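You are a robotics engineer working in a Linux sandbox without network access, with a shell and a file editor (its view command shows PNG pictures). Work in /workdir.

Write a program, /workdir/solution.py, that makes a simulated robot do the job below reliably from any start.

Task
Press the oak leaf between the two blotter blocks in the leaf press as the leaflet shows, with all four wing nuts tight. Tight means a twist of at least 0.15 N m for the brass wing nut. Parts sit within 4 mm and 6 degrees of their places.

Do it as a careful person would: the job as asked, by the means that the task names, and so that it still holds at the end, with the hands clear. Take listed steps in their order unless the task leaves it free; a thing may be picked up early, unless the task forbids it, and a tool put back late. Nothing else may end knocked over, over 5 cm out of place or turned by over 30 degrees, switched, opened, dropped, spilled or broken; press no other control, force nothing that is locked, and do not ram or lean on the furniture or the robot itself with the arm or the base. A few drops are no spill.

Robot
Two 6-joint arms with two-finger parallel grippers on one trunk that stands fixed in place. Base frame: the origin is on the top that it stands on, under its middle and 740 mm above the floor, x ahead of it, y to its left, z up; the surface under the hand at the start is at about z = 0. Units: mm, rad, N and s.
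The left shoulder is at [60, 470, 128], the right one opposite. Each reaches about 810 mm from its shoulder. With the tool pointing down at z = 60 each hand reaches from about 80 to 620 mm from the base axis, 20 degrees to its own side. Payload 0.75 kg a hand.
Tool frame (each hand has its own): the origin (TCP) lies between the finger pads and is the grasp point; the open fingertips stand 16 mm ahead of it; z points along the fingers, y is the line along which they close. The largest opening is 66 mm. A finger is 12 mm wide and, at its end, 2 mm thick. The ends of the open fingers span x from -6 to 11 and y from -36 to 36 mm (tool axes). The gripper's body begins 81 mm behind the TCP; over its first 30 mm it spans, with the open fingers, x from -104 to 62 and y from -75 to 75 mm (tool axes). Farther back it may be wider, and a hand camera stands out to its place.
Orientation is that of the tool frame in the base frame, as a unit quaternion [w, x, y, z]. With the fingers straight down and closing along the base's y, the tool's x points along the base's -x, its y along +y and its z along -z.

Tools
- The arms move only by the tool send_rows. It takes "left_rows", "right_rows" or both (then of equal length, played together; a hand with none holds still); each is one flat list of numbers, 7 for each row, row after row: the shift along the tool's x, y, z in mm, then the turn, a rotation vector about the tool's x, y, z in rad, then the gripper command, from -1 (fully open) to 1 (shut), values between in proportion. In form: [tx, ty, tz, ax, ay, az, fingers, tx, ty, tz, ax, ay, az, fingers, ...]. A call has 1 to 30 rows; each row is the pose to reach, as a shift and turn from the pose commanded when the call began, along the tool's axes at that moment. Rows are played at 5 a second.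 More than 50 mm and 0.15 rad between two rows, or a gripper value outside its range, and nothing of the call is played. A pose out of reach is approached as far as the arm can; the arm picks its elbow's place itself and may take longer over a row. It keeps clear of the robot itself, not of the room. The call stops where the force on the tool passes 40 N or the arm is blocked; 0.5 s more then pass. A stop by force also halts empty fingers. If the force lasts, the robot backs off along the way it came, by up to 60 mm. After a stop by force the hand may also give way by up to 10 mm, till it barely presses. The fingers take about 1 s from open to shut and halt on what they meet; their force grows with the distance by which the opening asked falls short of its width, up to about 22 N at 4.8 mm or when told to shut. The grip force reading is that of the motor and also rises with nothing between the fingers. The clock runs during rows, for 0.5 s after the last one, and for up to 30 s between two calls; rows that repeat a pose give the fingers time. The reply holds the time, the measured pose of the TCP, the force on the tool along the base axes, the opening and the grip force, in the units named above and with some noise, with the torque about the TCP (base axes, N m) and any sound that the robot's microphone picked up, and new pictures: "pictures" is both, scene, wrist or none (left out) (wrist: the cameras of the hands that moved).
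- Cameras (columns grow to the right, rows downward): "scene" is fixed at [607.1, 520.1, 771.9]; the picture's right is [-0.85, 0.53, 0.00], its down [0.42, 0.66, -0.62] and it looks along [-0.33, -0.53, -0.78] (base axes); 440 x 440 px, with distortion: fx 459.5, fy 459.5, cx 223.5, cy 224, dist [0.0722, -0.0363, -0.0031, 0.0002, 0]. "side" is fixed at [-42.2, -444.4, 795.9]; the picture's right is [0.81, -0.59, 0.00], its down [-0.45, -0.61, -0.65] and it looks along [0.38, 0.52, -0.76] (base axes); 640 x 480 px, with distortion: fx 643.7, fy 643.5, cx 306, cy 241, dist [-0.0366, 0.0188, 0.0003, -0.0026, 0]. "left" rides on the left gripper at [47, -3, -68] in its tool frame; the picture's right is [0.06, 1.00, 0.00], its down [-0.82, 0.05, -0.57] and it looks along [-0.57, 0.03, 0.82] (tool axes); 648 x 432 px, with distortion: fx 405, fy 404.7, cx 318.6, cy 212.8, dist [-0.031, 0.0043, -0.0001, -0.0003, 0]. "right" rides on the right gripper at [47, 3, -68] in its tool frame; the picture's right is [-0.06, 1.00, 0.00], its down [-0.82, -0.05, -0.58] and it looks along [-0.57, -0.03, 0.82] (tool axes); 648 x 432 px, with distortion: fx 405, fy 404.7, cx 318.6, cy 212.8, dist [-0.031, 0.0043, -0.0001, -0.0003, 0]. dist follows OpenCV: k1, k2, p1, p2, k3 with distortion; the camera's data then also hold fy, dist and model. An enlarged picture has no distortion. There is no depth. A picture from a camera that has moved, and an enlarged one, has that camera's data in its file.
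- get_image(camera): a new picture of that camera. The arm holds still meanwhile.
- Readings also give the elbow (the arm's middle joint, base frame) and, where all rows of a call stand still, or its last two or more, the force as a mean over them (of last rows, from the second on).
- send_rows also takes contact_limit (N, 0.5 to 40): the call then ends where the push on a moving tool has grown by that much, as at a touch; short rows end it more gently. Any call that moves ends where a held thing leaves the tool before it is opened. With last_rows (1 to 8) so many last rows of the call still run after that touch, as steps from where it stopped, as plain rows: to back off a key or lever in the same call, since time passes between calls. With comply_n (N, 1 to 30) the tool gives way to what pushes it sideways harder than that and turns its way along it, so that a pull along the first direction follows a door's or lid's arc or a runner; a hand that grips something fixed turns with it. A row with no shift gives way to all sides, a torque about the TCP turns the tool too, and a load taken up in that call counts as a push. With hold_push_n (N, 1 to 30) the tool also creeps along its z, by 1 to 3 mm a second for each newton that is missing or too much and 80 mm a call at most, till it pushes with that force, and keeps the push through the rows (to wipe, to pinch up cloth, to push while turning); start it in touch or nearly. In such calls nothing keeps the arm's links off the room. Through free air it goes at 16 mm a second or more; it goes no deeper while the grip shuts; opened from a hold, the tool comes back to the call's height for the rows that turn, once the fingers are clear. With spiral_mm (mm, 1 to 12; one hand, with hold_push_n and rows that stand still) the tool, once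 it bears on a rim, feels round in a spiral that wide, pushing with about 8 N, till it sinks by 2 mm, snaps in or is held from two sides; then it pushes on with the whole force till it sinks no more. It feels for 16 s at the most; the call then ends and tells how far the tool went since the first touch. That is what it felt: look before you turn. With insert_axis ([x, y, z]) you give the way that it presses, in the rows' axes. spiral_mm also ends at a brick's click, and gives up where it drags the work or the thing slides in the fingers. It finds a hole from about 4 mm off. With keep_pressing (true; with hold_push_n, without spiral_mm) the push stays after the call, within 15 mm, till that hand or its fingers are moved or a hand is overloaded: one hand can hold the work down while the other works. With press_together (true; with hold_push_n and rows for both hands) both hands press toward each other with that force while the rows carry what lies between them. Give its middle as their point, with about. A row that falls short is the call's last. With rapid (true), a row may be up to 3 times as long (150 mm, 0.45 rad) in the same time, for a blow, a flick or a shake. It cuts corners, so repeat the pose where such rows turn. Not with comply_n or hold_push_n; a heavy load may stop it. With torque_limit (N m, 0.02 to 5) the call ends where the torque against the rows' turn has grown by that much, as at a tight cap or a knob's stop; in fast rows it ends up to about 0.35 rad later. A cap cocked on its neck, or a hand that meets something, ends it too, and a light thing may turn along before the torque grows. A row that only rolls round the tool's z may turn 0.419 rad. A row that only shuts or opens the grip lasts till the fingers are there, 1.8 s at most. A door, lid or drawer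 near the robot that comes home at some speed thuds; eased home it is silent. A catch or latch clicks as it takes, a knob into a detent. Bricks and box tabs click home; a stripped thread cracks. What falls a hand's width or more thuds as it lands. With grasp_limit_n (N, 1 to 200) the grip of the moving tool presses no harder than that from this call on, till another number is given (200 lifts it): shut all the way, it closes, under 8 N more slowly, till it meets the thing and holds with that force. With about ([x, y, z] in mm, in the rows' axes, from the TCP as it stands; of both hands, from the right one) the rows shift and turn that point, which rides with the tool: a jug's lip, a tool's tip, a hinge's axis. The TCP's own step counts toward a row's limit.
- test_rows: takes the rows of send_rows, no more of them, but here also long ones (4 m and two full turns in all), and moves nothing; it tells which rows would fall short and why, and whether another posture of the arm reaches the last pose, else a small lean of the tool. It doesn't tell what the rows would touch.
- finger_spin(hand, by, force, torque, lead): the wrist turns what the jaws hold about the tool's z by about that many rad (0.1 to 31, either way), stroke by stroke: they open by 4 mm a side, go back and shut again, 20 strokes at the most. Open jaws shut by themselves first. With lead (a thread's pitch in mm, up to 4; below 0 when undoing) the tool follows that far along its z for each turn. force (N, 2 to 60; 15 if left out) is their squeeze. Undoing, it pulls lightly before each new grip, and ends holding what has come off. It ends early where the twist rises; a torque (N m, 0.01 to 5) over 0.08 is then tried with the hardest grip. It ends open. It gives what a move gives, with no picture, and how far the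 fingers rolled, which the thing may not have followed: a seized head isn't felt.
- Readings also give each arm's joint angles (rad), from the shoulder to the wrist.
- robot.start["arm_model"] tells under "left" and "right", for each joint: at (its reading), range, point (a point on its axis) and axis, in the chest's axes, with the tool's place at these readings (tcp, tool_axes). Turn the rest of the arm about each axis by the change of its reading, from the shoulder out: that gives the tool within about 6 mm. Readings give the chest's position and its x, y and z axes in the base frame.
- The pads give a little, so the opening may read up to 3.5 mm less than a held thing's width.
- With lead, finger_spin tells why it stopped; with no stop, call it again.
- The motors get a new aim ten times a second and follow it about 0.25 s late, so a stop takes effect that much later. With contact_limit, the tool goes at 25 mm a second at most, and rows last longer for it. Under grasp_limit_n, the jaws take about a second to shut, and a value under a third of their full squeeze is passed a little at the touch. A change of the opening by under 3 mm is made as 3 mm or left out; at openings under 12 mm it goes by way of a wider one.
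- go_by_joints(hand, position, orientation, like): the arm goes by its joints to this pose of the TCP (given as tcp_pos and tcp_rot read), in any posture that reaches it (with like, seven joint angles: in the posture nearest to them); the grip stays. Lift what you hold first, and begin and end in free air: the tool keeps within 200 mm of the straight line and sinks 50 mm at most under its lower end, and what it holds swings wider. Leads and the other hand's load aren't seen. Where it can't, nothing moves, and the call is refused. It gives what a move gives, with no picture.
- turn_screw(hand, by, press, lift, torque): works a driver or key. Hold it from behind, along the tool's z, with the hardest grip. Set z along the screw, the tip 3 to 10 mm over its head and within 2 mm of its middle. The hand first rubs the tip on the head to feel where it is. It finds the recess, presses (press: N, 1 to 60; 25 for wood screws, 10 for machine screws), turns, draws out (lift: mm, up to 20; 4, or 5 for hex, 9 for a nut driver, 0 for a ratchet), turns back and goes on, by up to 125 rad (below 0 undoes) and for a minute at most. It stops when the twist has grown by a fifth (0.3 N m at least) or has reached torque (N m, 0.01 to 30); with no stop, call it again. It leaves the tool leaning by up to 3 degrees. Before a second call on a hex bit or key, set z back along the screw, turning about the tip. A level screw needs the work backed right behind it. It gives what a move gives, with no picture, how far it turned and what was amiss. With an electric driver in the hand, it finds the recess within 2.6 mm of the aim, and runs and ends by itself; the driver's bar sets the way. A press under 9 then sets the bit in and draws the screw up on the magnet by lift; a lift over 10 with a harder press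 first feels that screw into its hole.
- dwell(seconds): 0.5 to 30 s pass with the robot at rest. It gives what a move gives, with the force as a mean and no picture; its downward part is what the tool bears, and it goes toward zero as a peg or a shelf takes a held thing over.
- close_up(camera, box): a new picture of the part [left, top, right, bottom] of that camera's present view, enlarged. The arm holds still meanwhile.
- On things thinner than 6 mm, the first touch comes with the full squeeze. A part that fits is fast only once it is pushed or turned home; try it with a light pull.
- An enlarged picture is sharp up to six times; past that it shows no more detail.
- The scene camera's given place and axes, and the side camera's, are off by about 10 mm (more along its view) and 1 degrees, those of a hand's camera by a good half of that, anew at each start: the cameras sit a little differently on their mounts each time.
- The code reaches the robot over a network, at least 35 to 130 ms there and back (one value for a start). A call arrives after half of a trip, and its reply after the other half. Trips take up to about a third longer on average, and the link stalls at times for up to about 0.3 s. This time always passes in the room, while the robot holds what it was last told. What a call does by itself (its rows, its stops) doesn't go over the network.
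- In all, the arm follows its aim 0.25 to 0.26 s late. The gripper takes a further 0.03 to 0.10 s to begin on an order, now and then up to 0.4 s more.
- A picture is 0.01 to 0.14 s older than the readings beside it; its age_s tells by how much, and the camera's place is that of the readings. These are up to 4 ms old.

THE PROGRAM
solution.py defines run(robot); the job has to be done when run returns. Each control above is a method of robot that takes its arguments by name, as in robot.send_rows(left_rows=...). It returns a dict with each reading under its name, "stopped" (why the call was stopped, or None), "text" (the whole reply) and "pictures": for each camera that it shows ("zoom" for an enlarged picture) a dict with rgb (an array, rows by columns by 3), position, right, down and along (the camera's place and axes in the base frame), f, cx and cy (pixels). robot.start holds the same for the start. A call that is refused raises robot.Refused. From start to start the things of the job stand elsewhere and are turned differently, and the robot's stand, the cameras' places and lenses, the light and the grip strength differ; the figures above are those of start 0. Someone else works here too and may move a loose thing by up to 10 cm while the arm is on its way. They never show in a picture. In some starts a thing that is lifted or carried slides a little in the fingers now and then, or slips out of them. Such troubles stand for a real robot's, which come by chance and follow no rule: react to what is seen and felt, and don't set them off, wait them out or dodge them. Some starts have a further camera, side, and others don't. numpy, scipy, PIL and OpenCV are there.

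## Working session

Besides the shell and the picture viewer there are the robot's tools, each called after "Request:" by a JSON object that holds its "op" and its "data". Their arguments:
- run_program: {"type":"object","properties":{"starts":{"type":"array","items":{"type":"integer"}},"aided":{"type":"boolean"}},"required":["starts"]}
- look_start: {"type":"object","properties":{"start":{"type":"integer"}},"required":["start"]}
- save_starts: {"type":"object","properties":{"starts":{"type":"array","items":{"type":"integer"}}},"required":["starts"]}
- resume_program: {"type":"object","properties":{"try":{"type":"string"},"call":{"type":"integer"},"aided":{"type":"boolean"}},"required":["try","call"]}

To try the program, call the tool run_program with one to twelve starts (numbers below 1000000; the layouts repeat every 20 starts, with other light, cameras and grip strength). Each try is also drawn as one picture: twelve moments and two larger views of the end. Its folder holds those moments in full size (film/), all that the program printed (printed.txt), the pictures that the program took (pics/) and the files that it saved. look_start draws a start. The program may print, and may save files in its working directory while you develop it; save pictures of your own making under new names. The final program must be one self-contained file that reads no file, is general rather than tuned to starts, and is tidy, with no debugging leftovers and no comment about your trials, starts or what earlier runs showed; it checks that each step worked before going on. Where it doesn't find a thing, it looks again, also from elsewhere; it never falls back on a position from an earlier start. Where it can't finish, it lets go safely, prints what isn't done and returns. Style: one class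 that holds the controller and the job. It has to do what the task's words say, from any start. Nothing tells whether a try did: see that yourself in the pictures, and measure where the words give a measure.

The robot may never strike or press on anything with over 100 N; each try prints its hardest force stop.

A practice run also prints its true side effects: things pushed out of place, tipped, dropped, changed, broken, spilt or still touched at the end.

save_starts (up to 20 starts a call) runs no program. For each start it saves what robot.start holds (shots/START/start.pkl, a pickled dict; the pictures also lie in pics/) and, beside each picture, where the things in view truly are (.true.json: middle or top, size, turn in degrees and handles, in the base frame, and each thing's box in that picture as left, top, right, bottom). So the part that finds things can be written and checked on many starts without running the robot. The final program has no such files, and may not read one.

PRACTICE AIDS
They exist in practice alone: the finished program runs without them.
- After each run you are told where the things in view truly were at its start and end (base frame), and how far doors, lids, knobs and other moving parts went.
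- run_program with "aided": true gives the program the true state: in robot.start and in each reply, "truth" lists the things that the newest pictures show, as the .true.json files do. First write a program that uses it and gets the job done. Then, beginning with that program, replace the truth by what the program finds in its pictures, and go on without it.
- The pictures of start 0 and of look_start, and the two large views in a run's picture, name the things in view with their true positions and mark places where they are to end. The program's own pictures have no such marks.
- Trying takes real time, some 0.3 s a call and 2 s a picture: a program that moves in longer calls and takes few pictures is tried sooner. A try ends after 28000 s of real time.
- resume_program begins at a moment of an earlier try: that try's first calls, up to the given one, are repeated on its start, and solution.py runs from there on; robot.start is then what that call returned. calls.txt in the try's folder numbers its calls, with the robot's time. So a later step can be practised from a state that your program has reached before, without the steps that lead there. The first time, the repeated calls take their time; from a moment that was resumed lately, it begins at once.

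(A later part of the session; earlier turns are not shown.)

```bash
cd /workdir && cat p7_nuts.py
```

```text
    # ------------------------------------------------------------------------------ reach

    def reach(self, arm, point):
        """How far the arm has to stretch to turn a nut at a point."""
        return stretch(arm, level(*point[:2], 97, 0) @ DOWN)

    def nearest(self, point):
        return min(self.arms, key=lambda arm: self.reach(arm, point))

    def arm_for(self, stud):
        """The arm that works at a stud: the right one, by the nuts, unless it is too far."""
        left, right = (self.reach(arm, self.tip(stud)) for arm in self.arms)
        return self.right if right < max(left, 578) else self.left

    def farthest(self, base):
        return max(min(self.reach(arm, point) for arm in self.arms) for point in apply(base, STUDS))

    def may_stand(self, base):
        """Whether the press at this pose is near where it stood and clear of the parts beside it."""
        rim = apply(base, along(rectangle(105, 55), 5)[:, :3])
        return norm(base[:2, 3] - self.origin) < 41 and all(
            (abs(apply(inv(part.T), rim)) - part.points.max(0))[:, :2].max(1).min() > 10
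            for part in self.parts[len(self.stack):])

    def pull(self):
        """The shift of the press that brings all its studs within reach, if one is needed."""
        if self.farthest(self.base) < (591 if self.stack else 585) or len(self.mounted) == 4:
            return None
        shifts = [np.array([x, y, 0.]) for x, y in product(range(-42, 1, 2), range(-20, 21, 2))]
        shifts = [d for d in shifts if self.may_stand(shift(*d) @ self.base)] + [np.zeros(3)]
        pull = min(shifts, key=lambda d: max(self.farthest(shift(*d) @ self.base) - 579, 0) + .05 * norm(d))
        return pull if norm(pull) > 7 else None

    def draw_near(self):
        """Pull the press a little towards the robot, by a stud."""
        pull, studs = self.pull(), [stud for stud in range(4) if stud not in self.mounted]
        stud = max(studs, key=lambda stud: pull @ self.tip(stud))
        point = self.tip(stud) * [1, 1, 0] + [0, 0, self.top()[2, 3] + 6]
        arm = self.nearest(point)
        grip = min((grasp(point, np.arctan2(d[1], d[0]), 0, 4) for d in (pull, -pull)),
                   key=lambda T: strain(arm, T)[1])
        LOG("pull", pull, stud, arm.name, self.farthest(self.base))
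        self.travel(arm, shift(z=50) @ grip)
        self.set_gap(arm, 30)
        self.approach(arm, grip, 1)
        self.set_gap(arm, SHUT, grasp_limit_n=200)
        if not 2 < arm.gap < 9:
            raise RuntimeError("the fingers missed the stud")
        begin = self.tool(arm)
        for more in range(0, 30, 4):  # the arm gives, so the aim leads until the press has followed
            self.move(arm, shift(*pull * (1 + more / norm(pull))) @ begin, speed=.25)
            short = pull - (self.tool(arm) - begin)[:3, 3] * [1, 1, 0]
            LOG(" short", short)
            if short @ pull < 4 * norm(pull):
                break
        self.base = shift(*pull - short) @ self.base
        self.send(arm, [arm.q + droop(arm, arm.q)[0]] * 2)
        self.release(arm, 50)
        self.find_press(arm)

    # ------------------------------------------------------------------------- loose nuts

    def fit_nut(self, view, point, floor):
        """The pose of the nut that stands or lies near a point, if there is one."""
        guesses = solid_candidates(view, nut_model, point, nut_poses(*point[:2], floor), 10, 3)
        found = best(fit([view], nut_model, guess, [2, 2, 2, .15, .15, .15], (6, 4, 3, 3))
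                     for score, guess in guesses if score > .55)
        LOG(*(("  nut?", round(guesses[0][0], 2), round(found.share, 2), show(found.T)) if found else ()))
        if found is None or found.share < .65:
            return None
        return levelled(found.T) if tilt_of(found.T) < .2 else found.T

    def misses(self, nut):
        """How often the fingers came for a nut at this place in vain."""
        return sum(norm((T - nut.T)[:3, 3]) < 30 for T in self.missed)

    def note_nuts(self, view):
        """Note the nuts in a view that are not known yet, be they beside the press or on it."""
        top = self.top()
        view = hide(view, apply(top, np.vstack([circle(*ring) for ring in KNOB])),
                    *[apply(self.base @ T, NUT_POINTS) for T in self.mounted.values()])
        around = hide(view, apply(top, box_points(105, 55, top[2, 3] - BOARD_TOP)))
        for seen, floor in ((around, BOARD_TOP), (view, top[2, 3])):
            for point in [point for point in spots(seen, floor + 8) if self.floor(point) == floor][:10]:
                T = self.fit_nut(seen, point, floor)
                if T is None or any(norm((T - nut.T)[:2, 3]) < 15 for nut in self.loose):
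                    continue
                stud = min(range(4), key=lambda stud: norm(T[:3, 3] - self.tip(stud)))
                if tilt_of(T) > .1 or norm(T[:2, 3] - self.tip(stud)[:2]) > 6:
                    self.loose.append(make_nut(T))
                elif stud not in self.mounted:
                    self.mounted[stud] = inv(self.base) @ T
                    self.turned[stud] = max(self.turned[stud], FIRST_TURN)

    def find_nuts(self):
        """Search until there is a nut to go on with, first where one fell."""
        places = [(self.nearest(place), place[:2]) for place in self.fallen]
        places += [(self.right, (x, -y)) for x, y in [(385, 230)] + SIDE]
        places += [(arm, place) for place in [self.base[:2, 3]] + MIDDLE for arm in self.arms]
        places += [(self.left, place) for place in SIDE]
        mounted = len(self.mounted)
        for arm, place in places:
            self.note_nuts(self.overlook(arm, (*place, BOARD_TOP), 270))
            self.fallen = self.fallen[1:]
            if len(self.mounted) > mounted or any(self.misses(nut) < 3 for nut in self.loose):
                return
        if not self.loose:
            raise RuntimeError("a wing nut was not found")

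    def plan_pick(self, arm, T, grips):
        """The cost of the best of these grips on a nut at T, and that grip."""
        plans = []
        for grip, bad in grips:
            tool = T @ grip.T
            lean = np.pi - tilt_of(tool)
            if lean < .65:
                q, awkward = strain(arm, tool)
                awkward += strain(arm, shift(z=30) @ tool)[1]
                cost = bad + awkward + (lean / .4)**2 + .1 * abs(q - arm.q)[5]
                if cost < np.inf and self.room(tool, grip.opening, -1) > -2:
                    alike = sum(is_near(tool, other, 30, .5) for other in self.missed)
                    sight = np.linspace(T[:3, 3], apply(shift(z=32) @ tool, arm.camera[:3, 3]), 20)
                    hidden = any(point[2] < self.floor(point) for point in sight[1:])
                    plans.append((cost + 5 * alike + 15 * hidden, grip))
        return min(plans, key=lambda plan: plan[0], default=(np.inf, None))

    def needed(self):
        """The arms that have a stud left without a nut."""
        return [arm for arm in self.arms
                if any(self.arm_for(stud) is arm for stud in range(4) if stud not in self.mounted)]

    def plan_nut(self, nut):
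        """The arm and the grip for a nut, and whether it can go on a stud with them."""
        for arm in self.needed() * int(tilt_of(nut.T) < .3 and self.misses(nut) < 3):
            grip = self.plan_pick(arm, nut.T, tip_grips(nut.T, [0]))[1]
            if grip:
                return arm, grip, True
        grips = tip_grips(nut.T) + rough_grips(nut.T)
        plans = [(*self.plan_pick(arm, nut.T, grips), arm) for arm in self.arms]
        _, grip, arm = min(plans, key=lambda plan: plan[0] + 2 * plan[2].parked)
        if not grip:
            raise RuntimeError("a wing nut lies out of reach")
        return arm, grip, False

    def pick_nut(self, nut):
        """Pick up a nut after a close look. Tell with which arm, and whether it can go on a stud."""
        for looks in range(4):
            arm, grip, ready = self.plan_nut(nut)
            overs = [shift(z=z) @ nut.T @ grip.T for z in (32, 45, 60)]
            over = next((T for T in overs if self.room(T, OPEN) > 2), overs[-1])
            if looks and is_near(over, self.tool(arm), 12, .3):
                break
            self.travel(arm, over)
            self.set_gap(arm, OPEN)
            floor = apply(nut.T, NUT_POINTS)[:, 2].min()
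            T = self.fit_nut(self.look(arm), np.r_[nut.T[:2, 3], floor + 8], floor)
            if T is None:
                self.missed.append(nut.T @ grip.T)
                raise RuntimeError("a wing nut is not where it was")
            nut.T = same_way(T, nut.T)
        LOG(" pick", arm.name, ready, grip.rough, show(nut.T @ grip.T), grip.width)
        self.missed.append(nut.T @ grip.T)
        self.take(arm, nut, grip)
        self.missed.pop()
        return arm, ready

    def standing(self, nut, spot):
        """The ways to stand a nut at a spot: their cost, its pose when let go and its pose at rest."""
        rest = spot @ shift(z=BOSS_HEIGHT)
        onward = min(self.plan_pick(arm, rest, tip_grips(rest, [0]))[0] + 3 * (arm is self.right)
                     for arm in self.needed())
        tilts = [] if nut.grip.rough else np.radians([0, 10, -10, 20, -20])
        return [(onward + (tilt / .15)**2, shift(z=BOSS_RADIUS * abs(np.sin(tilt))) @ rest @ turn(x=tilt),
                 rest) for tilt in tilts]

    def lying(self, nut, spot):
        """Likewise, the way to put a nut down at a spot as it lay."""
        attitude = pose(rotation=nut.T[:3, :3])
        rest = spot @ shift(z=-apply(attitude, NUT_POINTS)[:, 2].min()) @ attitude
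        onward = min(self.plan_pick(self.nearest(rest[:3, 3]), rest, tip_grips(rest))[0], 20)
        outward = abs((inv(self.top()) @ spot)[:2, 3] / [105, 55]).max()
        return [(onward + 12 * outward, shift(z=2) @ rest, rest)]

    def plan_put(self, arm, nut):
        """The best pose in which to let the held nut go on the top plate, and its pose at rest."""
        for ways in (self.standing, self.lying):
            plans = []
            for (x, y), yaw in product(STAGES, np.arange(0, 2 * np.pi, np.pi / 12)):
                spot = self.top() @ level(x, y, 0, yaw)
                room = min(norm(spot[:2, 3] - top[:2]) - radius for top, radius in self.posts())
                for cost, goal, rest in ways(nut, spot) if room > 20 else []:
                    T = goal @ inv(nut.held)
                    cost += 30 / room + strain(arm, T)[1] + strain(arm, shift(z=30) @ T)[1]
                    if cost < np.inf and self.room(T, nut.grip.opening) > 1:
                        plans.append((cost, goal, rest))
            if plans:
                return min(plans, key=lambda plan: plan[0])[1:]
        raise RuntimeError("there is no room for a wing nut on the top plate")

    def stage_nut(self, arm, nut):
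        """Put the nut in the hand on the top plate, wings up if the grip allows it."""
        if not nut.grip.rough:
            self.inspect(arm)
        goal, rest = self.plan_put(arm, nut)
        LOG(" stand", show(goal), show(goal @ inv(nut.held)), strain(arm, goal @ inv(nut.held)))
        self.travel(arm, shift(z=25) @ goal @ inv(nut.held))
        if not nut.grip.rough:
            self.inspect(arm)
        self.approach(arm, goal @ inv(nut.held), 1)
        LOG(" put", untwist(inv(goal) @ self.tool(arm) @ nut.held) * [1, 1, 1, 57, 57, 57])
        self.release(arm, 40)
        self.loose.append(make_nut(rest))

    def add_nut(self):
        """Take the next nut a step further: put it on the top plate, or start it on a stud."""
        nut = max(self.loose,
                  key=lambda nut: 3 * (nut.T[2, 3] > BASE_TOP) + tilt_of(nut.T) - 2 * self.misses(nut))
        LOG("nut", show(nut.T))
        self.loose = [other for other in self.loose if other is not nut]
        self.fallen.insert(0, nut.T[:3, 3])
        arm, ready = self.pick_nut(nut)
        self.fallen.pop(0)
        (self.start_nut if ready else self.stage_nut)(arm, nut)

    # ---------------------------------------------------------------------- nuts on studs

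    def upright(self, arm, point, roll):
        """The tool's pose straight down at a point, with the last joint at this angle."""
        T = shift(*point) @ DOWN
        return T @ turn(z=roll - strain(arm, T)[0][5])

    def over_stud(self, arm, tip, height):
        """The tool's pose with the held nut's foot this high over a stud, wound back for turning."""
        foot = apply(arm.load.held, [0, 0, -BOSS_HEIGHT])
        return self.upright(arm, tip + [0, 0, height], -2.6) @ shift(*-foot)

    def locate_stud(self, arm, stud):
        """Measure the tip of a stud from two places beside each other, with a nut in the hand."""
        over, views = self.over_stud(arm, self.tip(stud), 32), []
        for T in (over @ shift(x=-25), over):
            self.travel(arm, T)
            views.append(self.inspect(arm))
            self.refit_press(views[-1], 15)
        guess = shift(*self.tip(stud))
        found = best(fit(views, stud_model, guess, [3, 3, .25, .001, .001, .001], (10, 8, 6, 4, 3, 3),
                         shift(x, y) @ guess) for x, y in product((-3, 0, 3), repeat=2))
        LOG(" stud", stud, round(found.share, 2), found.T[:3, 3] - self.tip(stud))
        if found.share < .55:
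            raise RuntimeError("the press is not where it was")
        return found.T[:3, 3]

    def start_nut(self, arm, nut):
        """Set the nut in the hand on a stud and give it its first turn."""
        stud = max((stud for stud in range(4) if stud not in self.mounted and self.arm_for(stud) is arm),
                   key=lambda stud: self.reach(arm, self.tip(stud)))
        self.inspect(arm)
        for push, slack in ((2, 1.1), (2.5, 1.3), (3, 2), (3.5, 5), (4, 5)):
            tip = self.locate_stud(arm, stud)
            if tilt_of(nut.held @ DOWN) > .14:
                raise RuntimeError("a wing nut sits askew in the fingers")
            seat = shift(*STUDS[stud, :2], STUD_HEIGHT + BOSS_HEIGHT - 2.5)
            self.mounted[stud], self.turned[stud] = seat, 0
            self.sink(arm, self.over_stud(arm, tip, 0), 5, push)
            aside, above = self.seating(arm, tip)
            if aside < 2.4 and aside + above < slack and self.first_turn(arm, stud):  # not on the rim
                aside, above = self.seating(arm, tip)
                if aside < 4.5 and above < -.5:
                    self.mounted[stud] = seat @ turn(z=yaw_of(inv(self.base) @ self.tool(arm) @ nut.held))
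                    self.release(arm, 25)
                    return
            LOG(" not rolled", arm.gap, self.turned[stud])
            self.roll(arm, -2.9 - arm.q[5])
            del self.mounted[stud]
            if not self.holds(arm, 4):
                raise RuntimeError("a wing nut has slipped")
            self.lift(arm, 25)
        raise RuntimeError("a wing nut does not go on its stud")

    def seating(self, arm, tip):
        """How far the held nut's foot is beside and above a stud's tip, provided it shows upright."""
        try:
            self.inspect(arm)
        except RuntimeError:
            return np.inf, np.inf
        foot = self.tool(arm) @ arm.load.held @ shift(z=-BOSS_HEIGHT)
        LOG(" sits", foot[:3, 3] - tip, "%.0f" % (57 * tilt_of(foot)))
        return norm(foot[:2, 3] - tip[:2]) if tilt_of(foot) < .17 else np.inf, foot[2, 3] - tip[2]

    def first_turn(self, arm, stud):
        """Turn the nut in the hand, which bears on a stud, and tell whether it turned freely."""
        before = arm.q[5]
        stopped = self.roll(arm, FIRST_TURN, .3, torque_limit=.2)
        self.turned[stud] = arm.q[5] - before
        return not stopped

    def is_down(self, stud):
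        """Whether the nut on a stud was last seen down at the top plate."""
        return (self.base @ self.mounted[stud])[2, 3] - BOSS_HEIGHT < self.top()[2, 3] + 3.7

    def sight_nut(self, arm, stud):
        """Measure the nut on a stud, which also tells where the press has slid to."""
        view, guess = self.look(arm), self.base @ self.mounted[stud]
        poses = [guess @ turn(z=yaw) for yaw in np.arange(-9, 9) * np.pi / 18]
        found = best(fit([view], nut_model, T, [3, 3, 3, .03, .03, .3], (10, 6, 4, 3, 3))
                     for _, T in solid_candidates(view, nut_model, guess[:3, 3], poses, 8, 3))
        if found.share < .6 or tilt_of(found.T) > .1:
            LOG("  not seen", round(found.share, 2), untwist(inv(guess) @ found.T) * [1, 1, 1, 57, 57, 57])
            return False
        self.base = shift(*found.T[:2, 3] - guess[:2, 3]) @ self.base
        self.mounted[stud] = levelled(inv(self.base) @ found.T)
        self.turned[stud] -= yaw_of(inv(guess) @ found.T)
        LOG("  see", round(found.share, 2), untwist(inv(guess) @ found.T) * [1, 1, 1, 57, 57, 57], "high %.2f turned %.2f" % (found.T[2, 3] - 10 - self.top()[2, 3], self.turned[stud]))
        return True

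    def spanner(self, arm, stud):
        """The tool's pose with a finger behind each wing of the nut on a stud, with room to turn it."""
        T = self.base @ self.mounted[stud]
        poses = [grasp(T[:3, 3], yaw_of(T) + yaw - .3, 0, -1.2, 1) for yaw in (0, np.pi)]
        return min(poses, key=lambda T: abs(strain(arm, T)[0][5] + 1.2))

    def visit(self, stud):
        """Bring an open hand down around the nut on a stud, and tell which arm it is."""
        arm = self.arm_for(stud)
        for attempt in range(2):
            if attempt:
                self.find_press(arm)
            self.travel(arm, shift(z=22) @ self.spanner(arm, stud))
            self.set_gap(arm, 48)
            if self.sight_nut(arm, stud):
                self.move(arm, shift(z=22) @ self.spanner(arm, stud))
                self.approach(arm, self.spanner(arm, stud), .6)
                if self.sight_nut(arm, stud):
                    return arm
                self.lift(arm, 30)
        del self.mounted[stud]
        raise RuntimeError("a wing nut is not on its stud")

    def feel_round(self, arm, angle):
        """Roll on in small steps, by this angle at most, and tell whether the twist rose to its goal."""
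        twists = [0]
        while angle > 0 and np.mean(twists[-2:]) < TWIST:
            step = np.clip((TWIST + .05 - twists[-1]) / 4, .025, .1)
            stopped, angle = self.roll(arm, step), angle - step
            twists.append(arm.twist)
            if stopped or arm.gap < 19.2 or (max(twists) > .25 and max(twists[-2:]) < .1):
                LOG("  slipped", stopped, twists[-12:], arm.gap)
                raise RuntimeError("the fingers slipped off a wing nut")
        LOG("  twists", len(twists), twists[-12:], arm.gap)
        return np.mean(twists[-2:]) >= TWIST

    def stroke(self, arm, stud, angle, feeling):
        """Push a nut's wings round with the fingers' edges, and tell whether the nut resisted."""
        goal = self.spanner(arm, stud)
        if not is_near(goal, self.tool(arm), [1.8, 1.8, 6], .1):
            LOG("  centre", untwist(inv(self.tool(arm)) @ goal) * [1, 1, 1, 57, 57, 57])
            self.approach(arm, goal, .6)
        self.settle(arm, goal, 2.6)
        self.set_gap(arm, 20)
        if arm.gap > 22:
            raise RuntimeError("the fingers caught on a wing nut")
        before, angle = arm.q[5], min(angle + BACKLASH, 2.7 - arm.q[5])
        resisted = self.feel_round(arm, angle) if feeling else self.roll(arm, angle, .3, torque_limit=.15)
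        angle = max(arm.q[5] - before - BACKLASH, 0)
        LOG("  turn %.2f" % angle, arm.gap, resisted, arm.twist)
        self.turned[stud] += angle
        self.mounted[stud] = shift(z=-PITCH * angle / (2 * np.pi)) @ self.mounted[stud] @ turn(z=-angle)
        self.roll(arm, -BACKLASH)
        self.set_gap(arm, 48)
        if not feeling:
            self.roll(arm, strain(arm, self.spanner(arm, stud))[0][5] - arm.q[5] - arm.offset[5])
        if not self.sight_nut(arm, stud):
            raise RuntimeError("a wing nut is not where it was")
        return resisted

    def run_down(self, stud):
        """Turn a nut down until it is just above the top plate, which a single nut would tip."""
        arm, resisted = self.visit(stud), False
        for _ in range(14):
            if not resisted and self.turned[stud] < RUN_DOWN - .3:
                resisted = self.stroke(arm, stud, RUN_DOWN - self.turned[stud], False)
        self.lift(arm, 30)
        self.turned[stud] = RUN_DOWN
        if not resisted and not self.is_down(stud):
            self.loose.append(make_nut(self.base @ self.mounted.pop(stud)))
            self.turned[stud] = 0
            print("A wing nut has not taken the thread.")

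    def tighten(self):
        """Turn the next nut, crosswise, a little further. If it gave way, the others are due again."""
        stud, self.rota = self.rota[0], self.rota[1:] + self.rota[:1]
        tight, self.tight = self.tight - {stud}, set()
        arm = self.visit(stud)
        before = self.turned[stud]
        resisted = self.stroke(arm, stud, 1.6, True)
        self.lift(arm, 30)
        LOG("  tighten", stud, "%.2f -> %.2f" % (before, self.turned[stud]), resisted)
        if resisted and self.is_down(stud):
            self.tight = {stud} | (tight if self.turned[stud] - before < .25 else set())

    # ---------------------------------------------------------------------------- the job

    def next_step(self):
        """The step that is due, with its arguments, or None when the job is done."""
        if not self.calibrated:
            return self.survey,
        if any(part.home is None for part in self.parts):
            return self.take_stock,
        if self.pull() is not None:
            return self.draw_near,
        if not self.closed():
            return self.add_part, self.parts[len(self.stack)]
        for stud in self.mounted:
            if self.turned[stud] < RUN_DOWN - 3:
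                return self.run_down, stud
        if len(self.mounted) < 4:
            return (self.add_nut if self.loose else self.find_nuts),
        if len(self.tight) < 4:
            return self.tighten,
        return None

    def undone(self):
        """What is left of the job, in words."""
        left = [f"the {part.name} is not in the press" for part in self.parts[len(self.stack):]]
        return left + [f"{4 - len(self.tight)} wing nuts are not tight"] * (len(self.tight) < 4)

    def run(self):
        """Do the steps in their order. After a step that did not work, recover and try again."""
        in_a_row = 0
        for _ in range(120):
            try:
                if in_a_row:
                    self.recover()
                step = self.next_step()
                if step is None:
                    break
                self.checkpoint(step, in_a_row)
                step[0](*step[1:])
                in_a_row = 0
            except (RuntimeError, ValueError, self.robot.Refused) as trouble:
                print("Trying again:", trouble)
                in_a_row, self.doubt = in_a_row + 1, True
                if in_a_row > 7:
                    break
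        for _ in range(2):
            with suppress(RuntimeError, self.robot.Refused):
                self.withdraw()
        print("Not done: " + "; ".join(self.undone()) if self.undone() else "The leaf is pressed.")
```

```bash
cd /workdir && cat p5_control.py p4_space.py; cat dev/tail_dev.py dev/tail_tmp.py dev/tail_run.py dev/final.py
```

```text
class LeafPress:
    """The controller of both arms and the job. A step that does not work raises a RuntimeError."""

    def __init__(self, robot):
        self.robot = robot
        self.arms = self.left, self.right = [make_arm(name, robot.start) for name in ("left", "right")]
        self.calibrated = False
        self.base = None  # the pose of the press base
        self.parts = [make_blotter("lower blotter"), make_leaf(), make_blotter("upper blotter"), make_plate()]
        self.stack = []  # those of the flat parts that are in the press
        self.doubt = False  # whether something went wrong since the stack was last checked
        self.loose = []  # the nuts that were seen lying about
        self.fallen = []  # the places where nuts fell
        self.missed = []  # the tool's poses in the vain tries to pick up a nut
        self.mounted = {}  # for each stud with a nut, the nut's pose in the base's frame
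        self.turned = [0.] * 4  # and how far that nut has been turned on
        self.rota, self.tight = [0, 2, 1, 3], set()  # the order of tightening, and the nuts that hold
        self.wall = 465.  # the leaflet's foot is beyond this x

    # ------------------------------------------------------------------------- controller

    def tool(self, arm):
        """The true pose of the tool."""
        return forward(arm, arm.q + arm.offset)

    def read(self, reply, arm):
        w, *xyz = reply[arm.name + "_tcp_rot"]
        T = pose(reply[arm.name + "_tcp_pos"], Rotation.from_quat([*xyz, w]).as_matrix())
        arm.q = inverse(arm, T, np.array(reply[arm.name + "_joint angles"])[JOINTS] * arm.sign)
        arm.gap, arm.twist = reply[arm.name + "_finger_gap"], reply[arm.name + "_wrist_torque"][2]
        return reply

    def anchor(self, arm):
        """Command a known pose that keeps the arm where it is, for later rows to count from."""
        arm.command = arm.q + droop(arm, arm.q)[0]
        T = forward(arm, arm.command)
        *xyz, w = Rotation.from_matrix(T[:3, :3]).as_quat().tolist()
        self.read(self.robot.go_by_joints(hand=arm.name, position=T[:3, 3].tolist(), orientation=[w, *xyz],
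                                          like=np.insert(arm.command * arm.sign, 2, 0).tolist()), arm)

    def play(self, arm, rows, **options):
        """Send rows of a shift, a turn and the fingers' opening, and tell why they stopped."""
        rows = np.array(rows, float)
        rows[:, 6] = np.clip((33 - rows[:, 6]) / 33.8, -1, 1)
        reply = self.robot.send_rows(**{arm.name + "_rows": rows.ravel().tolist()}, **options)
        self.read(reply, arm)
        return reply["stopped"] or ("out of reach" if "out of reach" in reply["text"] else None)

    def send(self, arm, commands, **options):
        """Send joint commands as rows, with more rows in between where a step is too long."""
        chain = [arm.command]
        for command in commands:
            step = untwist(inv(forward(arm, chain[-1])) @ forward(arm, command))
            count = int(max(norm(step[:3]) / 46, norm(step[3:]) / .14)) + 1
            chain += list(np.linspace(chain[-1], command, count + 1)[1:])
        for first in range(1, len(chain), 30):
            origin, part = inv(forward(arm, arm.command)), chain[first:first + 30]
            stopped = self.play(arm, [[*untwist(origin @ forward(arm, command)), arm.opening]
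                                      for command in part], **options)
            if stopped:
                raise RuntimeError(f"the {arm.name} arm was stopped: {stopped}")
            arm.command = part[-1]

    def move(self, arm, *goals, speed=1.):
        """Go along straight lines through these true poses, making up for the joints' friction."""
        held, slack = arm.q + arm.offset, arm.command - arm.q - droop(arm, arm.q)[0]
        commands = []
        for q in route(arm, held, goals, speed):
            middle, band = droop(arm, q)
            moving = abs(q - held) > 1.5e-3
            slack = np.where(moving, np.sign(q - held) * band, np.clip(slack, -band, band))
            held = np.where(moving, q, held)
            commands.append(allowed(arm, q - arm.offset + middle + slack, .03))
        arm.parked = False
        self.send(arm, commands)

    def roll(self, arm, angle, step=.4, **options):
        """Turn the hand about its own axis, and tell whether it was stopped."""
        angles = np.linspace(0, angle, int(abs(angle) / step) + 2)[1:]
        stopped = self.play(arm, [[0, 0, 0, 0, 0, a, arm.opening] for a in angles], **options)
        arm.command = arm.command + angle * ROLL
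        if stopped:
            self.anchor(arm)
        return stopped

    def lift(self, arm, height, speed=.5):
        self.move(arm, shift(z=height) @ self.tool(arm), speed=speed)

    def trim(self, arm, goal, tolerance):
        """Take out the last millimetres sideways with the wrist, whose joints stick least."""
        def miss(q):
            T = forward(arm, q + arm.offset)
            return np.r_[goal[:2, 3] - T[:2, 3], 60 * yaw_of(goal @ inv(T))]

        command = arm.q + droop(arm, arm.q)[0]
        for attempt in range(5):
            error = miss(arm.q)
            if attempt and norm(error) < tolerance:
                break
            J = np.transpose([error - miss(arm.q + d) for d in np.eye(6)[3:] * 1e-4]) / 1e-4
            command = command + np.r_[0, 0, 0, np.linalg.solve(J.T @ J + 100 * np.eye(3), J.T @ error)]
            self.send(arm, [command])
            self.send(arm, [command] * 2)

    def approach(self, arm, goal, tolerance=.5):
        """Come down to a pose slowly and exactly."""
        if self.tool(arm)[2, 3] > goal[2, 3] + 22:
            self.move(arm, shift(z=14) @ goal)
        self.move(arm, goal, speed=.3)
        self.trim(arm, goal, tolerance)

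    def dip(self, arm, depth, share=1.):
        """Go this much lower by the shoulder alone, allowing for this share of its friction."""
        middle, band = droop(arm, arm.q)
        slack = (share * band + middle + arm.q - arm.command)[1]
        way = SHOULDER * (max(slack, 0) + depth / norm((self.tool(arm)[:3, 3] - arm.shoulder)[:2]))
        self.send(arm, np.linspace(arm.command, arm.command + way, max(int(depth), 0) + 3)[1:])

    def settle(self, arm, goal, tolerance):
        """Go on down if the tool has come to rest above a pose."""
        for share in (.5, .75, 1):
            excess = (self.tool(arm) - goal)[2, 3]
            if excess > tolerance:
                self.dip(arm, min(excess - 1, 4), share)
                LOG("  excess %.1f -> %.1f" % (excess, (self.tool(arm) - goal)[2, 3]))

    def sink(self, arm, goal, height, push):
        """Come down the last millimetres without straying sideways, and press on."""
        per_mm = SHOULDER / norm((goal[:3, 3] - arm.shoulder)[:2])
        self.approach(arm, forward(arm, inverse(arm, goal, arm.q) - height * per_mm), .4)
        LOG(" hover", untwist(inv(goal) @ self.tool(arm)) * [1, 1, 1, 57, 57, 57])
        self.dip(arm, (self.tool(arm) - goal)[2, 3] + push)
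        LOG(" sunk", untwist(inv(goal) @ self.tool(arm)) * [1, 1, 1, 57, 57, 57])

    def set_gap(self, arm, opening, **options):
        arm.opening = opening
        self.send(arm, [arm.command] * 2, **options)

    # ------------------------------------------------------------------------- free space

    def top(self):
        """The pose of the uppermost face in the press."""
        return self.base @ shift(z=sum(part.thickness for part in self.stack))

    def closed(self):
        return any(part.model is plate_model for part in self.stack)

    def tip(self, stud):
        return apply(self.base, STUDS[stud] + [0, 0, STUD_HEIGHT])

    def posts(self):
        """The top and the radius of everything that sticks up."""
        nuts = [nut.T for nut in self.loose] + [self.base @ T for T in self.mounted.values()]
        posts = [(self.tip(stud), STUD_RADIUS) for stud in range(4)]
        posts += [(T[:3, 3] + [0, 0, 11], 18) for T in nuts]
        return posts + [(apply(self.top(), [0, 0, KNOB_HEIGHT + 10]), 16)] * self.closed()

    def room(self, T, gap, floor=BOARD_TOP, load=np.zeros((0, 3))):
        """How far a hand at T and its load keep off the floor, the press, the leaflet and the pole."""
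        points = np.vstack([hand_points(gap), load])
        x, y, z = apply(T, points).T
        if (x - .7 * z > self.wall).any() or (np.hypot(x + .25 * z - 10, y) < 58).any():
            return -np.inf
        distances = [z - floor]
        if self.base is not None:
            local = apply(inv(self.top()) @ T, points)
            distances.append(np.c_[abs(local[:, :2]) - [105, 55], local[:, 2]].max(1))
            distances += [np.maximum(np.hypot(x - top[0], y - top[1]) - radius, z - top[2]) - 2
                          for top, radius in self.posts()]
        return (np.min(distances, 0) - .05 * np.maximum(16 - points[:, 2], 0)).min()

    def travel(self, arm, goal):
        """Go to a pose, as low over the things on the way as is safe."""
        for other in self.arms:
            if other is not arm and not other.parked:
                self.park(other)
        self.cross(arm, goal)

    def cross(self, arm, goal):
        here = self.tool(arm)
        load = apply(arm.load.held, arm.load.points) if arm.load else np.zeros((0, 3))
        for height in range(60, 200, 12):
            up, over = (shift(z=max(height - T[2, 3], 0)) @ T for T in (here, goal))
            if all(self.room(forward(arm, q), arm.gap, 36, load) > 11
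                   for q in route(arm, inverse(arm, up, arm.q), [over], 1.5)):
                break
        self.move(arm, *[T for T, end in ((up, here), (over, goal)) if T[2, 3] > end[2, 3] + 2], goal)

    def park(self, arm):
        self.cross(arm, level(270, 340 * arm.side, 200, 0) @ DOWN)
        arm.parked = True

    # ---------------------------------------------------------------------------- looking

    def aim(self, view):
        """Put a view where the calibration says that its camera was."""
        view.tool = forward(view.arm, view.q + view.arm.offset)
        view.T = view.tool @ view.arm.camera
        return view

    def look(self, arm):
        """A view of the hand's camera, with the fingers masked."""
        view = make_view(self.robot.get_image(camera=arm.name)["pictures"][arm.name])
        axes = (view.T @ inv(arm.mount))[:3, :3]  # given more finely than in the arm's readings
        arm.q = inverse(arm, pose(forward(arm, arm.q)[:3, 3], axes), arm.q)
        view.arm, view.q = arm, arm.q
        self.aim(view)
        return hide(view, *apply(view.tool, finger_solids(arm.gap)))

    def viewpoints(self, arm, point, distance):
        """The tool poses in reach from which the camera has this point in the middle of its view."""
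        poses = []
        for yaw in np.arange(0, 2 * np.pi, np.pi / 12):
            for pitch in np.radians([-10, 0, 10, 20, 35]):
                T = level(*point, yaw) @ DOWN @ turn(y=pitch)
                T = T @ shift(*-apply(arm.camera, [0, 0, distance]))
                if stretch(arm, T) < 580 and strain(arm, T)[1] < np.inf and self.room(T, 66, 110) > 0:
                    poses.append(T)
        return poses

    def overlook(self, arm, point, distance, *views):
        """Look at a point as steeply from above as the arm can, from elsewhere than these views."""
        def cost(T):
            (q, awkward), camera = strain(arm, T), T @ arm.camera
            alike = sum(max(120 - norm(camera[:3, 3] - view.T[:3, 3]), 0) for view in views)
            return 6 * camera[2, 2] + .5 * awkward + .15 * norm(q - arm.q) + .1 * alike

        poses = self.viewpoints(arm, point, distance)
        if poses:
            self.travel(arm, min(poses, key=cost))
        if arm.gap < 60:
            self.set_gap(arm, OPEN)
        return self.look(arm)

    # ------------------------------------------------------------------------ calibration

    def fit_fingers(self, arm):
        """Measure where the camera sits by how it sees its own fingers."""
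        self.anchor(arm)
        self.set_gap(arm, OPEN)
        view = make_view(self.robot.get_image(camera=arm.name)["pictures"][arm.name])
        tool = forward(arm, arm.q)
        arm.mount = inv(tool) @ view.T
        found = best(fit([view], finger_model(arm.gap), tool, [10, 10, 12, .008, .008, .008],
                         (40, 30, 20, 12, 6, 4, 3), tool @ shift(*d))
                     for d in product((-10, 0, 10), (-8, 0, 8), (-16, -5, 5, 16)))
        if found.share < (.6 if self.doubt else .75):
            raise RuntimeError(f"the {arm.name} camera does not see its fingers")
        arm.fingers_seen = inv(view.T) @ found.T, whitener(found, [.1, .1, .2, .002, .002, .002])
        arm.camera = inv(arm.fingers_seen[0])

    def sight_base(self, view, guesses):
        """The view with the base's pose as its camera sees it, in a list that may be empty."""
        found = best(fit([view], base_model, guess, [15, 15, 15, .08, .08, .1], WIDE) for guess in guesses)
        if found is None or found.share < .63 or found.support < 110:
            return []
        if self.base is None:
            self.base = level(*found.T[:2, 3], BASE_TOP, yaw_of(found.T))
        return [(view, inv(view.T) @ found.T, whitener(found, [.3, .3, .4, .002, .002, .0015]))]

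    def base_candidates(self, view):
        guesses = candidates(view, base_model, on_plane(view, view.K[:2, 2], BASE_TOP), 3)
        return guesses if self.base is None else [same_way(T, self.base) for T in guesses] + [self.base]

    def calibrate(self, sightings):
        """Fit the joints' offsets, the cameras' mounts and the base's pose to views of the base."""
        spread = np.r_[np.tile([.03, .008, .008, .05, .05, .05, 9, 9, 9, .01, .01, .01], 2), 50, 50, 1, 1]
        guess = level(*self.base[:2, 3], BASE_TOP, yaw_of(self.base))

        def residuals(x):
            for arm, values in zip(self.arms, x[:24].reshape(2, 12)):
                arm.offset, arm.camera = values[:6], arm.mount @ twist(values[6:])
            self.base = guess @ level(*x[24:])
            return np.concatenate(
                [x / spread]
                + [arm.fingers_seen[1] @ untwist(arm.camera @ arm.fingers_seen[0]) for arm in self.arms]
                + [weights @ untwist(inv(self.base) @ self.aim(view).T @ seen)
                   for view, seen, weights in sightings])

        x = least_squares(residuals, np.zeros(len(spread)), x_scale=spread, max_nfev=8).x
        return residuals(least_squares(residuals, x, x_scale=spread, loss="soft_l1", f_scale=2,
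                                       max_nfev=8).x)

    def survey(self):
        """Find the base and calibrate both arms on it."""
        self.base, sightings = None, []
        for arm in self.arms:
            self.fit_fingers(arm)
        for place in MIDDLE:
            if not sightings:
                view = self.overlook(self.left, (*place, BASE_TOP), 330)
                sightings = self.sight_base(view, self.base_candidates(view))
        if not sightings:
            raise RuntimeError("the press base was not found")
        views = [view]
        for arm in (self.right, self.left):
            poses = self.viewpoints(arm, self.base[:3, 3], 260)
            if not poses:
                raise RuntimeError("the press base is out of reach")
            joints = np.array([strain(arm, T)[0] for T in poses]) * [1, 1, 1, 2, 2, 1]
            chosen = [np.argmin(abs(joints[:, 3]) + abs(joints[:, 5]))]
            while len(chosen) < 5:
                chosen.append(norm(joints[:, None] - joints[chosen], axis=2).min(1).argmax())
            for k in sorted(chosen, key=lambda k: joints[k, 5] * -np.sign(arm.q[5])):
                self.travel(arm, poses[k])
                views.append(self.look(arm))
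                sightings += self.sight_base(views[-1], self.base_candidates(views[-1]))
        self.calibrate(sightings)
        sightings = sum((self.sight_base(self.aim(view), [self.base]) for view in views), [])
        misfit = np.sqrt(np.mean(self.calibrate(sightings)**2))
        LOG("misfit", misfit, len(sightings), show(self.base))
        if misfit > 1.5 or min(sum(view.arm is arm for view, _, _ in sightings) for arm in self.arms) < 4:
            raise RuntimeError("the views of the press base do not agree")
        self.calibrated, self.origin = True, self.base[:2, 3]

# ---------------------------------------------------------------------------------- space

MIDDLE = [(290, 30), (250, 110), (300, -70), (390, 50), (200, 0)]  # where to look for the press
SIDE = [(320, 250), (240, 250), (420, 270), (320, 140), (320, 370)]  # and for parts, on the left
STAGES = [*product((-45, 0, 45), (-38, 38)), *product((-85, -55, 55, 85), [0])]  # on the top plate


def finger_solids(gap):
    """The corners of both fingers in the tool frame."""
    finger = np.array([[9.6, 0, 16], [-.4, 0, 16], [9.6, 1.7, 16], [-.4, 1.7, 16], [23, 29, -50],
                       [-24, 29, -50], [-24, 6.5, -50], [23, 6.5, -50]]) + [0, gap / 2, 0]
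    return [finger, finger * [1, -1, 1]]


@lru_cache
def hand_points(gap):
    """Points on the outside of the hand, in the tool frame."""
    points = [along(rectangle(83, 75, z) - [21, 0, 0], 20)[:, :3] for z in (-81, -130)]
    points += [rectangle(14, 14, -64) + [54, 0, 0], circle(50, -200)]
    for finger in finger_solids(gap):
        edges = np.linspace(finger[:4], finger[[7, 6, 4, 5]], 14)
        points += [*edges, *(edges[:, ::2] + edges[:, 1::2]) / 2]
    return np.vstack(points)
import pickle,os,time,json
np.set_printoptions(precision=2,suppress=True,linewidth=180)
_fit=fit; FITS=[]
def fit(views,model,*a,**k):
    r=_fit(views,model,*a,**k)
    for v in views: v.__dict__.setdefault('fits',[]).append((inv(v.T)@r.T,model,r.share,r.support))
    return r
def draw(v,name):
    im=(v.rgb[:,:,::-1]*(.85+.15*v.free[...,None])).astype(np.uint8).copy(); best={}
    for f in getattr(v,'fits',[]):
        c=(v.T@f[0])[:2,3]; k=[k for k in best if k[0]==f[1].__name__ and norm(np.array(k[1])-c)<25]
        k=k[0] if k else (f[1].__name__,tuple(c))
        if k not in best or f[3]>best[k][3]*.9: best[k]=f
    for i,((C,model,share,sup),col) in enumerate(zip(best.values(),[(255,0,0),(0,0,255),(0,160,0),(255,0,255)]*19)):
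        T=v.T@C
        for E,*_ in model(apply(inv(T),v.T[:3,3])):
            for u in project(v,apply(T,E[:,:3])).clip(-999,9999): cv2.circle(im,tuple(np.round(u*16).astype(int)),12,col,-1,cv2.LINE_AA,4)
        cv2.putText(im,'%s %.2f %d'%(model.__name__[:-6],share,sup),(5,40+18*i),0,.5,col,1,cv2.LINE_AA)
    cv2.putText(im,name,(5,20),0,.6,(0,255,255),2)
    cv2.imwrite(name+'.jpg',im)
class Counter:
    def __init__(s,r): s.r=r; s.start=r.start; s.Refused=r.Refused; s.n=0; s.t=0; s.log=open('texts.txt','w')
    def __getattr__(s,k):
        def f(**kw):
            s.n+=1; r=getattr(s.r,k)(**kw); s.t=r.get('time',s.t); s.last=r
            print('##',s.n,k,{a:b for a,b in kw.items() if 'rows' not in a},[len(b)//7 for a,b in kw.items() if '_rows' in a and a!='last_rows'],'\n'+'\n'.join(l for l in r['text'].splitlines() if not l.startswith(('chest','left_elbow','right_elbow'))),file=s.log,flush=True)
            if 'truth' in r:
                t=r['truth']; t=t if isinstance(t,list) else t['things']
                with open('truth.txt','a') as o: print(json.dumps([s.n,s.t,k,[(x['name'].split()[-1],*x['centre'],x.get('yaw'),x.get('tilt')) for x in t if x['name'].split()[-1] in('base','block','leaf','plate')]]),file=o)
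            return r
        return f
class Pick(pickle.Pickler):
    def persistent_id(s,o): return o.__name__ if type(o)==type(draw) and o.__name__ in globals() else None
class Unpick(pickle.Unpickler):
    def persistent_load(s,n): return globals()[n]
class Dev(LeafPress):
    def __init__(s,robot):
        s.views=[]; s.signed=True; super().__init__(Counter(robot))
    def look(s,*a,**k):
        v=super().look(*a,**k); v.fits=[]; v.name='v%03d'%s.robot.n; s.flush(3); s.views.append(v); return v
    def flush(s,keep=0):
        while len(s.views)>keep:
            v=s.views.pop(0); draw(v,v.name)
            d={k:x for k,x in v.__dict__.items() if k in('K','T','rgb','free','tool','q')}; d['arm']=v.arm.name
            if KEEP: np.savez_compressed(v.name+'.npz',**d)
    def checkpoint(s,step,row):
        s.troubles=getattr(s,'troubles',0)+(row>0)
        if s.robot.t>CAP or s.troubles>MOST: raise KeyError('dev cap')
        print('== %s %s call %d t %.0f real %.0f cpu %.0f'%(step[0].__name__,[getattr(a,'name',a) for a in step[1:]],s.robot.n,s.robot.t,time.time()-T0,time.process_time()),flush=True); s.save('c%d'%s.robot.n,True)
    def drift(s):
        t=s.robot.r.get_image(camera='scene')['truth']; t=t if isinstance(t,list) else t['things']; s.robot.n+=1
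        b=[x for x in t if 'base' in x['name']]
        if not b: return
        b=b[0]; B=level(*b['centre'],np.radians(b['yaw'])); out=[]
        for x in sorted(t,key=lambda x:x['centre'][2]):
            d=apply(inv(B),x['centre'])
            if norm(d[:2])<15 and 'base' not in x['name'] and 'board' not in x['name']: out.append('z%d(%.1f %.1f|%d)'%(x['centre'][2],*d[:2],wrap(x['yaw']-b['yaw'],180)))
        LOG('DRIFT',b['centre'][:2],b['yaw'],*out)
    def save(s,name,quiet=False):
        st={k:v for k,v in s.__dict__.items() if k not in('robot','views')}; st['n']=s.robot.n; st['start']=s.robot.start
        p=Pick(open(name+'.pkl','wb')); p.dump(st); del p; quiet or print('saved',name,'call',s.robot.n,'t',s.robot.t)
    @classmethod
    def load(cls,robot,f):
        s=cls.__new__(cls); st=Unpick(open('/workdir/runs/'+f+'.pkl','rb')).load(); s.robot=Counter(robot); s.robot.n=st.pop('n'); s.robot.start=st.pop('start'); s.views=[]; s.__dict__.update(st)
        if not st.get('signed'):
            for a in s.arms: a.q=a.q*a.sign; a.command=a.command*a.sign; a.offset=a.offset*a.sign
        s.__dict__.setdefault('missed',[]); s.turned=[s.turned.get(k,0) for k in range(4)] if type(s.turned) is dict else s.turned
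        s.signed=True; return s
KEEP=True; CAP=4000; MOST=12; T0=time.time()
def show(T): return np.r_[T[:3,3],np.degrees([yaw_of(T),tilt_of(T)])]

_log=open('log.txt','a'); _print=print
def print(*a,**k):
    if 'file' not in k: _print(*a,file=_log,flush=True)
    if 'file' in k or not str(a[0]).startswith('=='): _print(*a,**k)
def LOG(*a):
    if a: _print(*a,file=_log,flush=True)
class Stop(Dev):
    def next_step(s): return None if len(s.stack)>=4 else super().next_step()
def run(robot):
    global MOST; MOST=1
    J=Stop(robot)
    try: J.run()
    finally: J.flush()
def run(robot):
    J=Dev(robot)
    try: J.run()
    finally: J.flush()
import glob,re,sys
s=''.join(open(f).read() for f in sorted(glob.glob('/workdir/p[0-9]_*.py')))
s=''.join(l for l in s.splitlines(True) if not l.strip().startswith(('LOG(','self.checkpoint(')))
s=s.replace(' rgb=rgb,\n','\n')
s+='\n\ndef run(robot):\n    LeafPress(robot).run()\n'
out=sys.argv[1] if len(sys.argv)>1 else '/workdir/solution.py'
compile(s,out,'exec'); assert 'LOG' not in s and 'show(' not in s
open(out,'w').write(s); print(len(s.splitlines()),'lines; longest',max(map(len,s.splitlines())))
```

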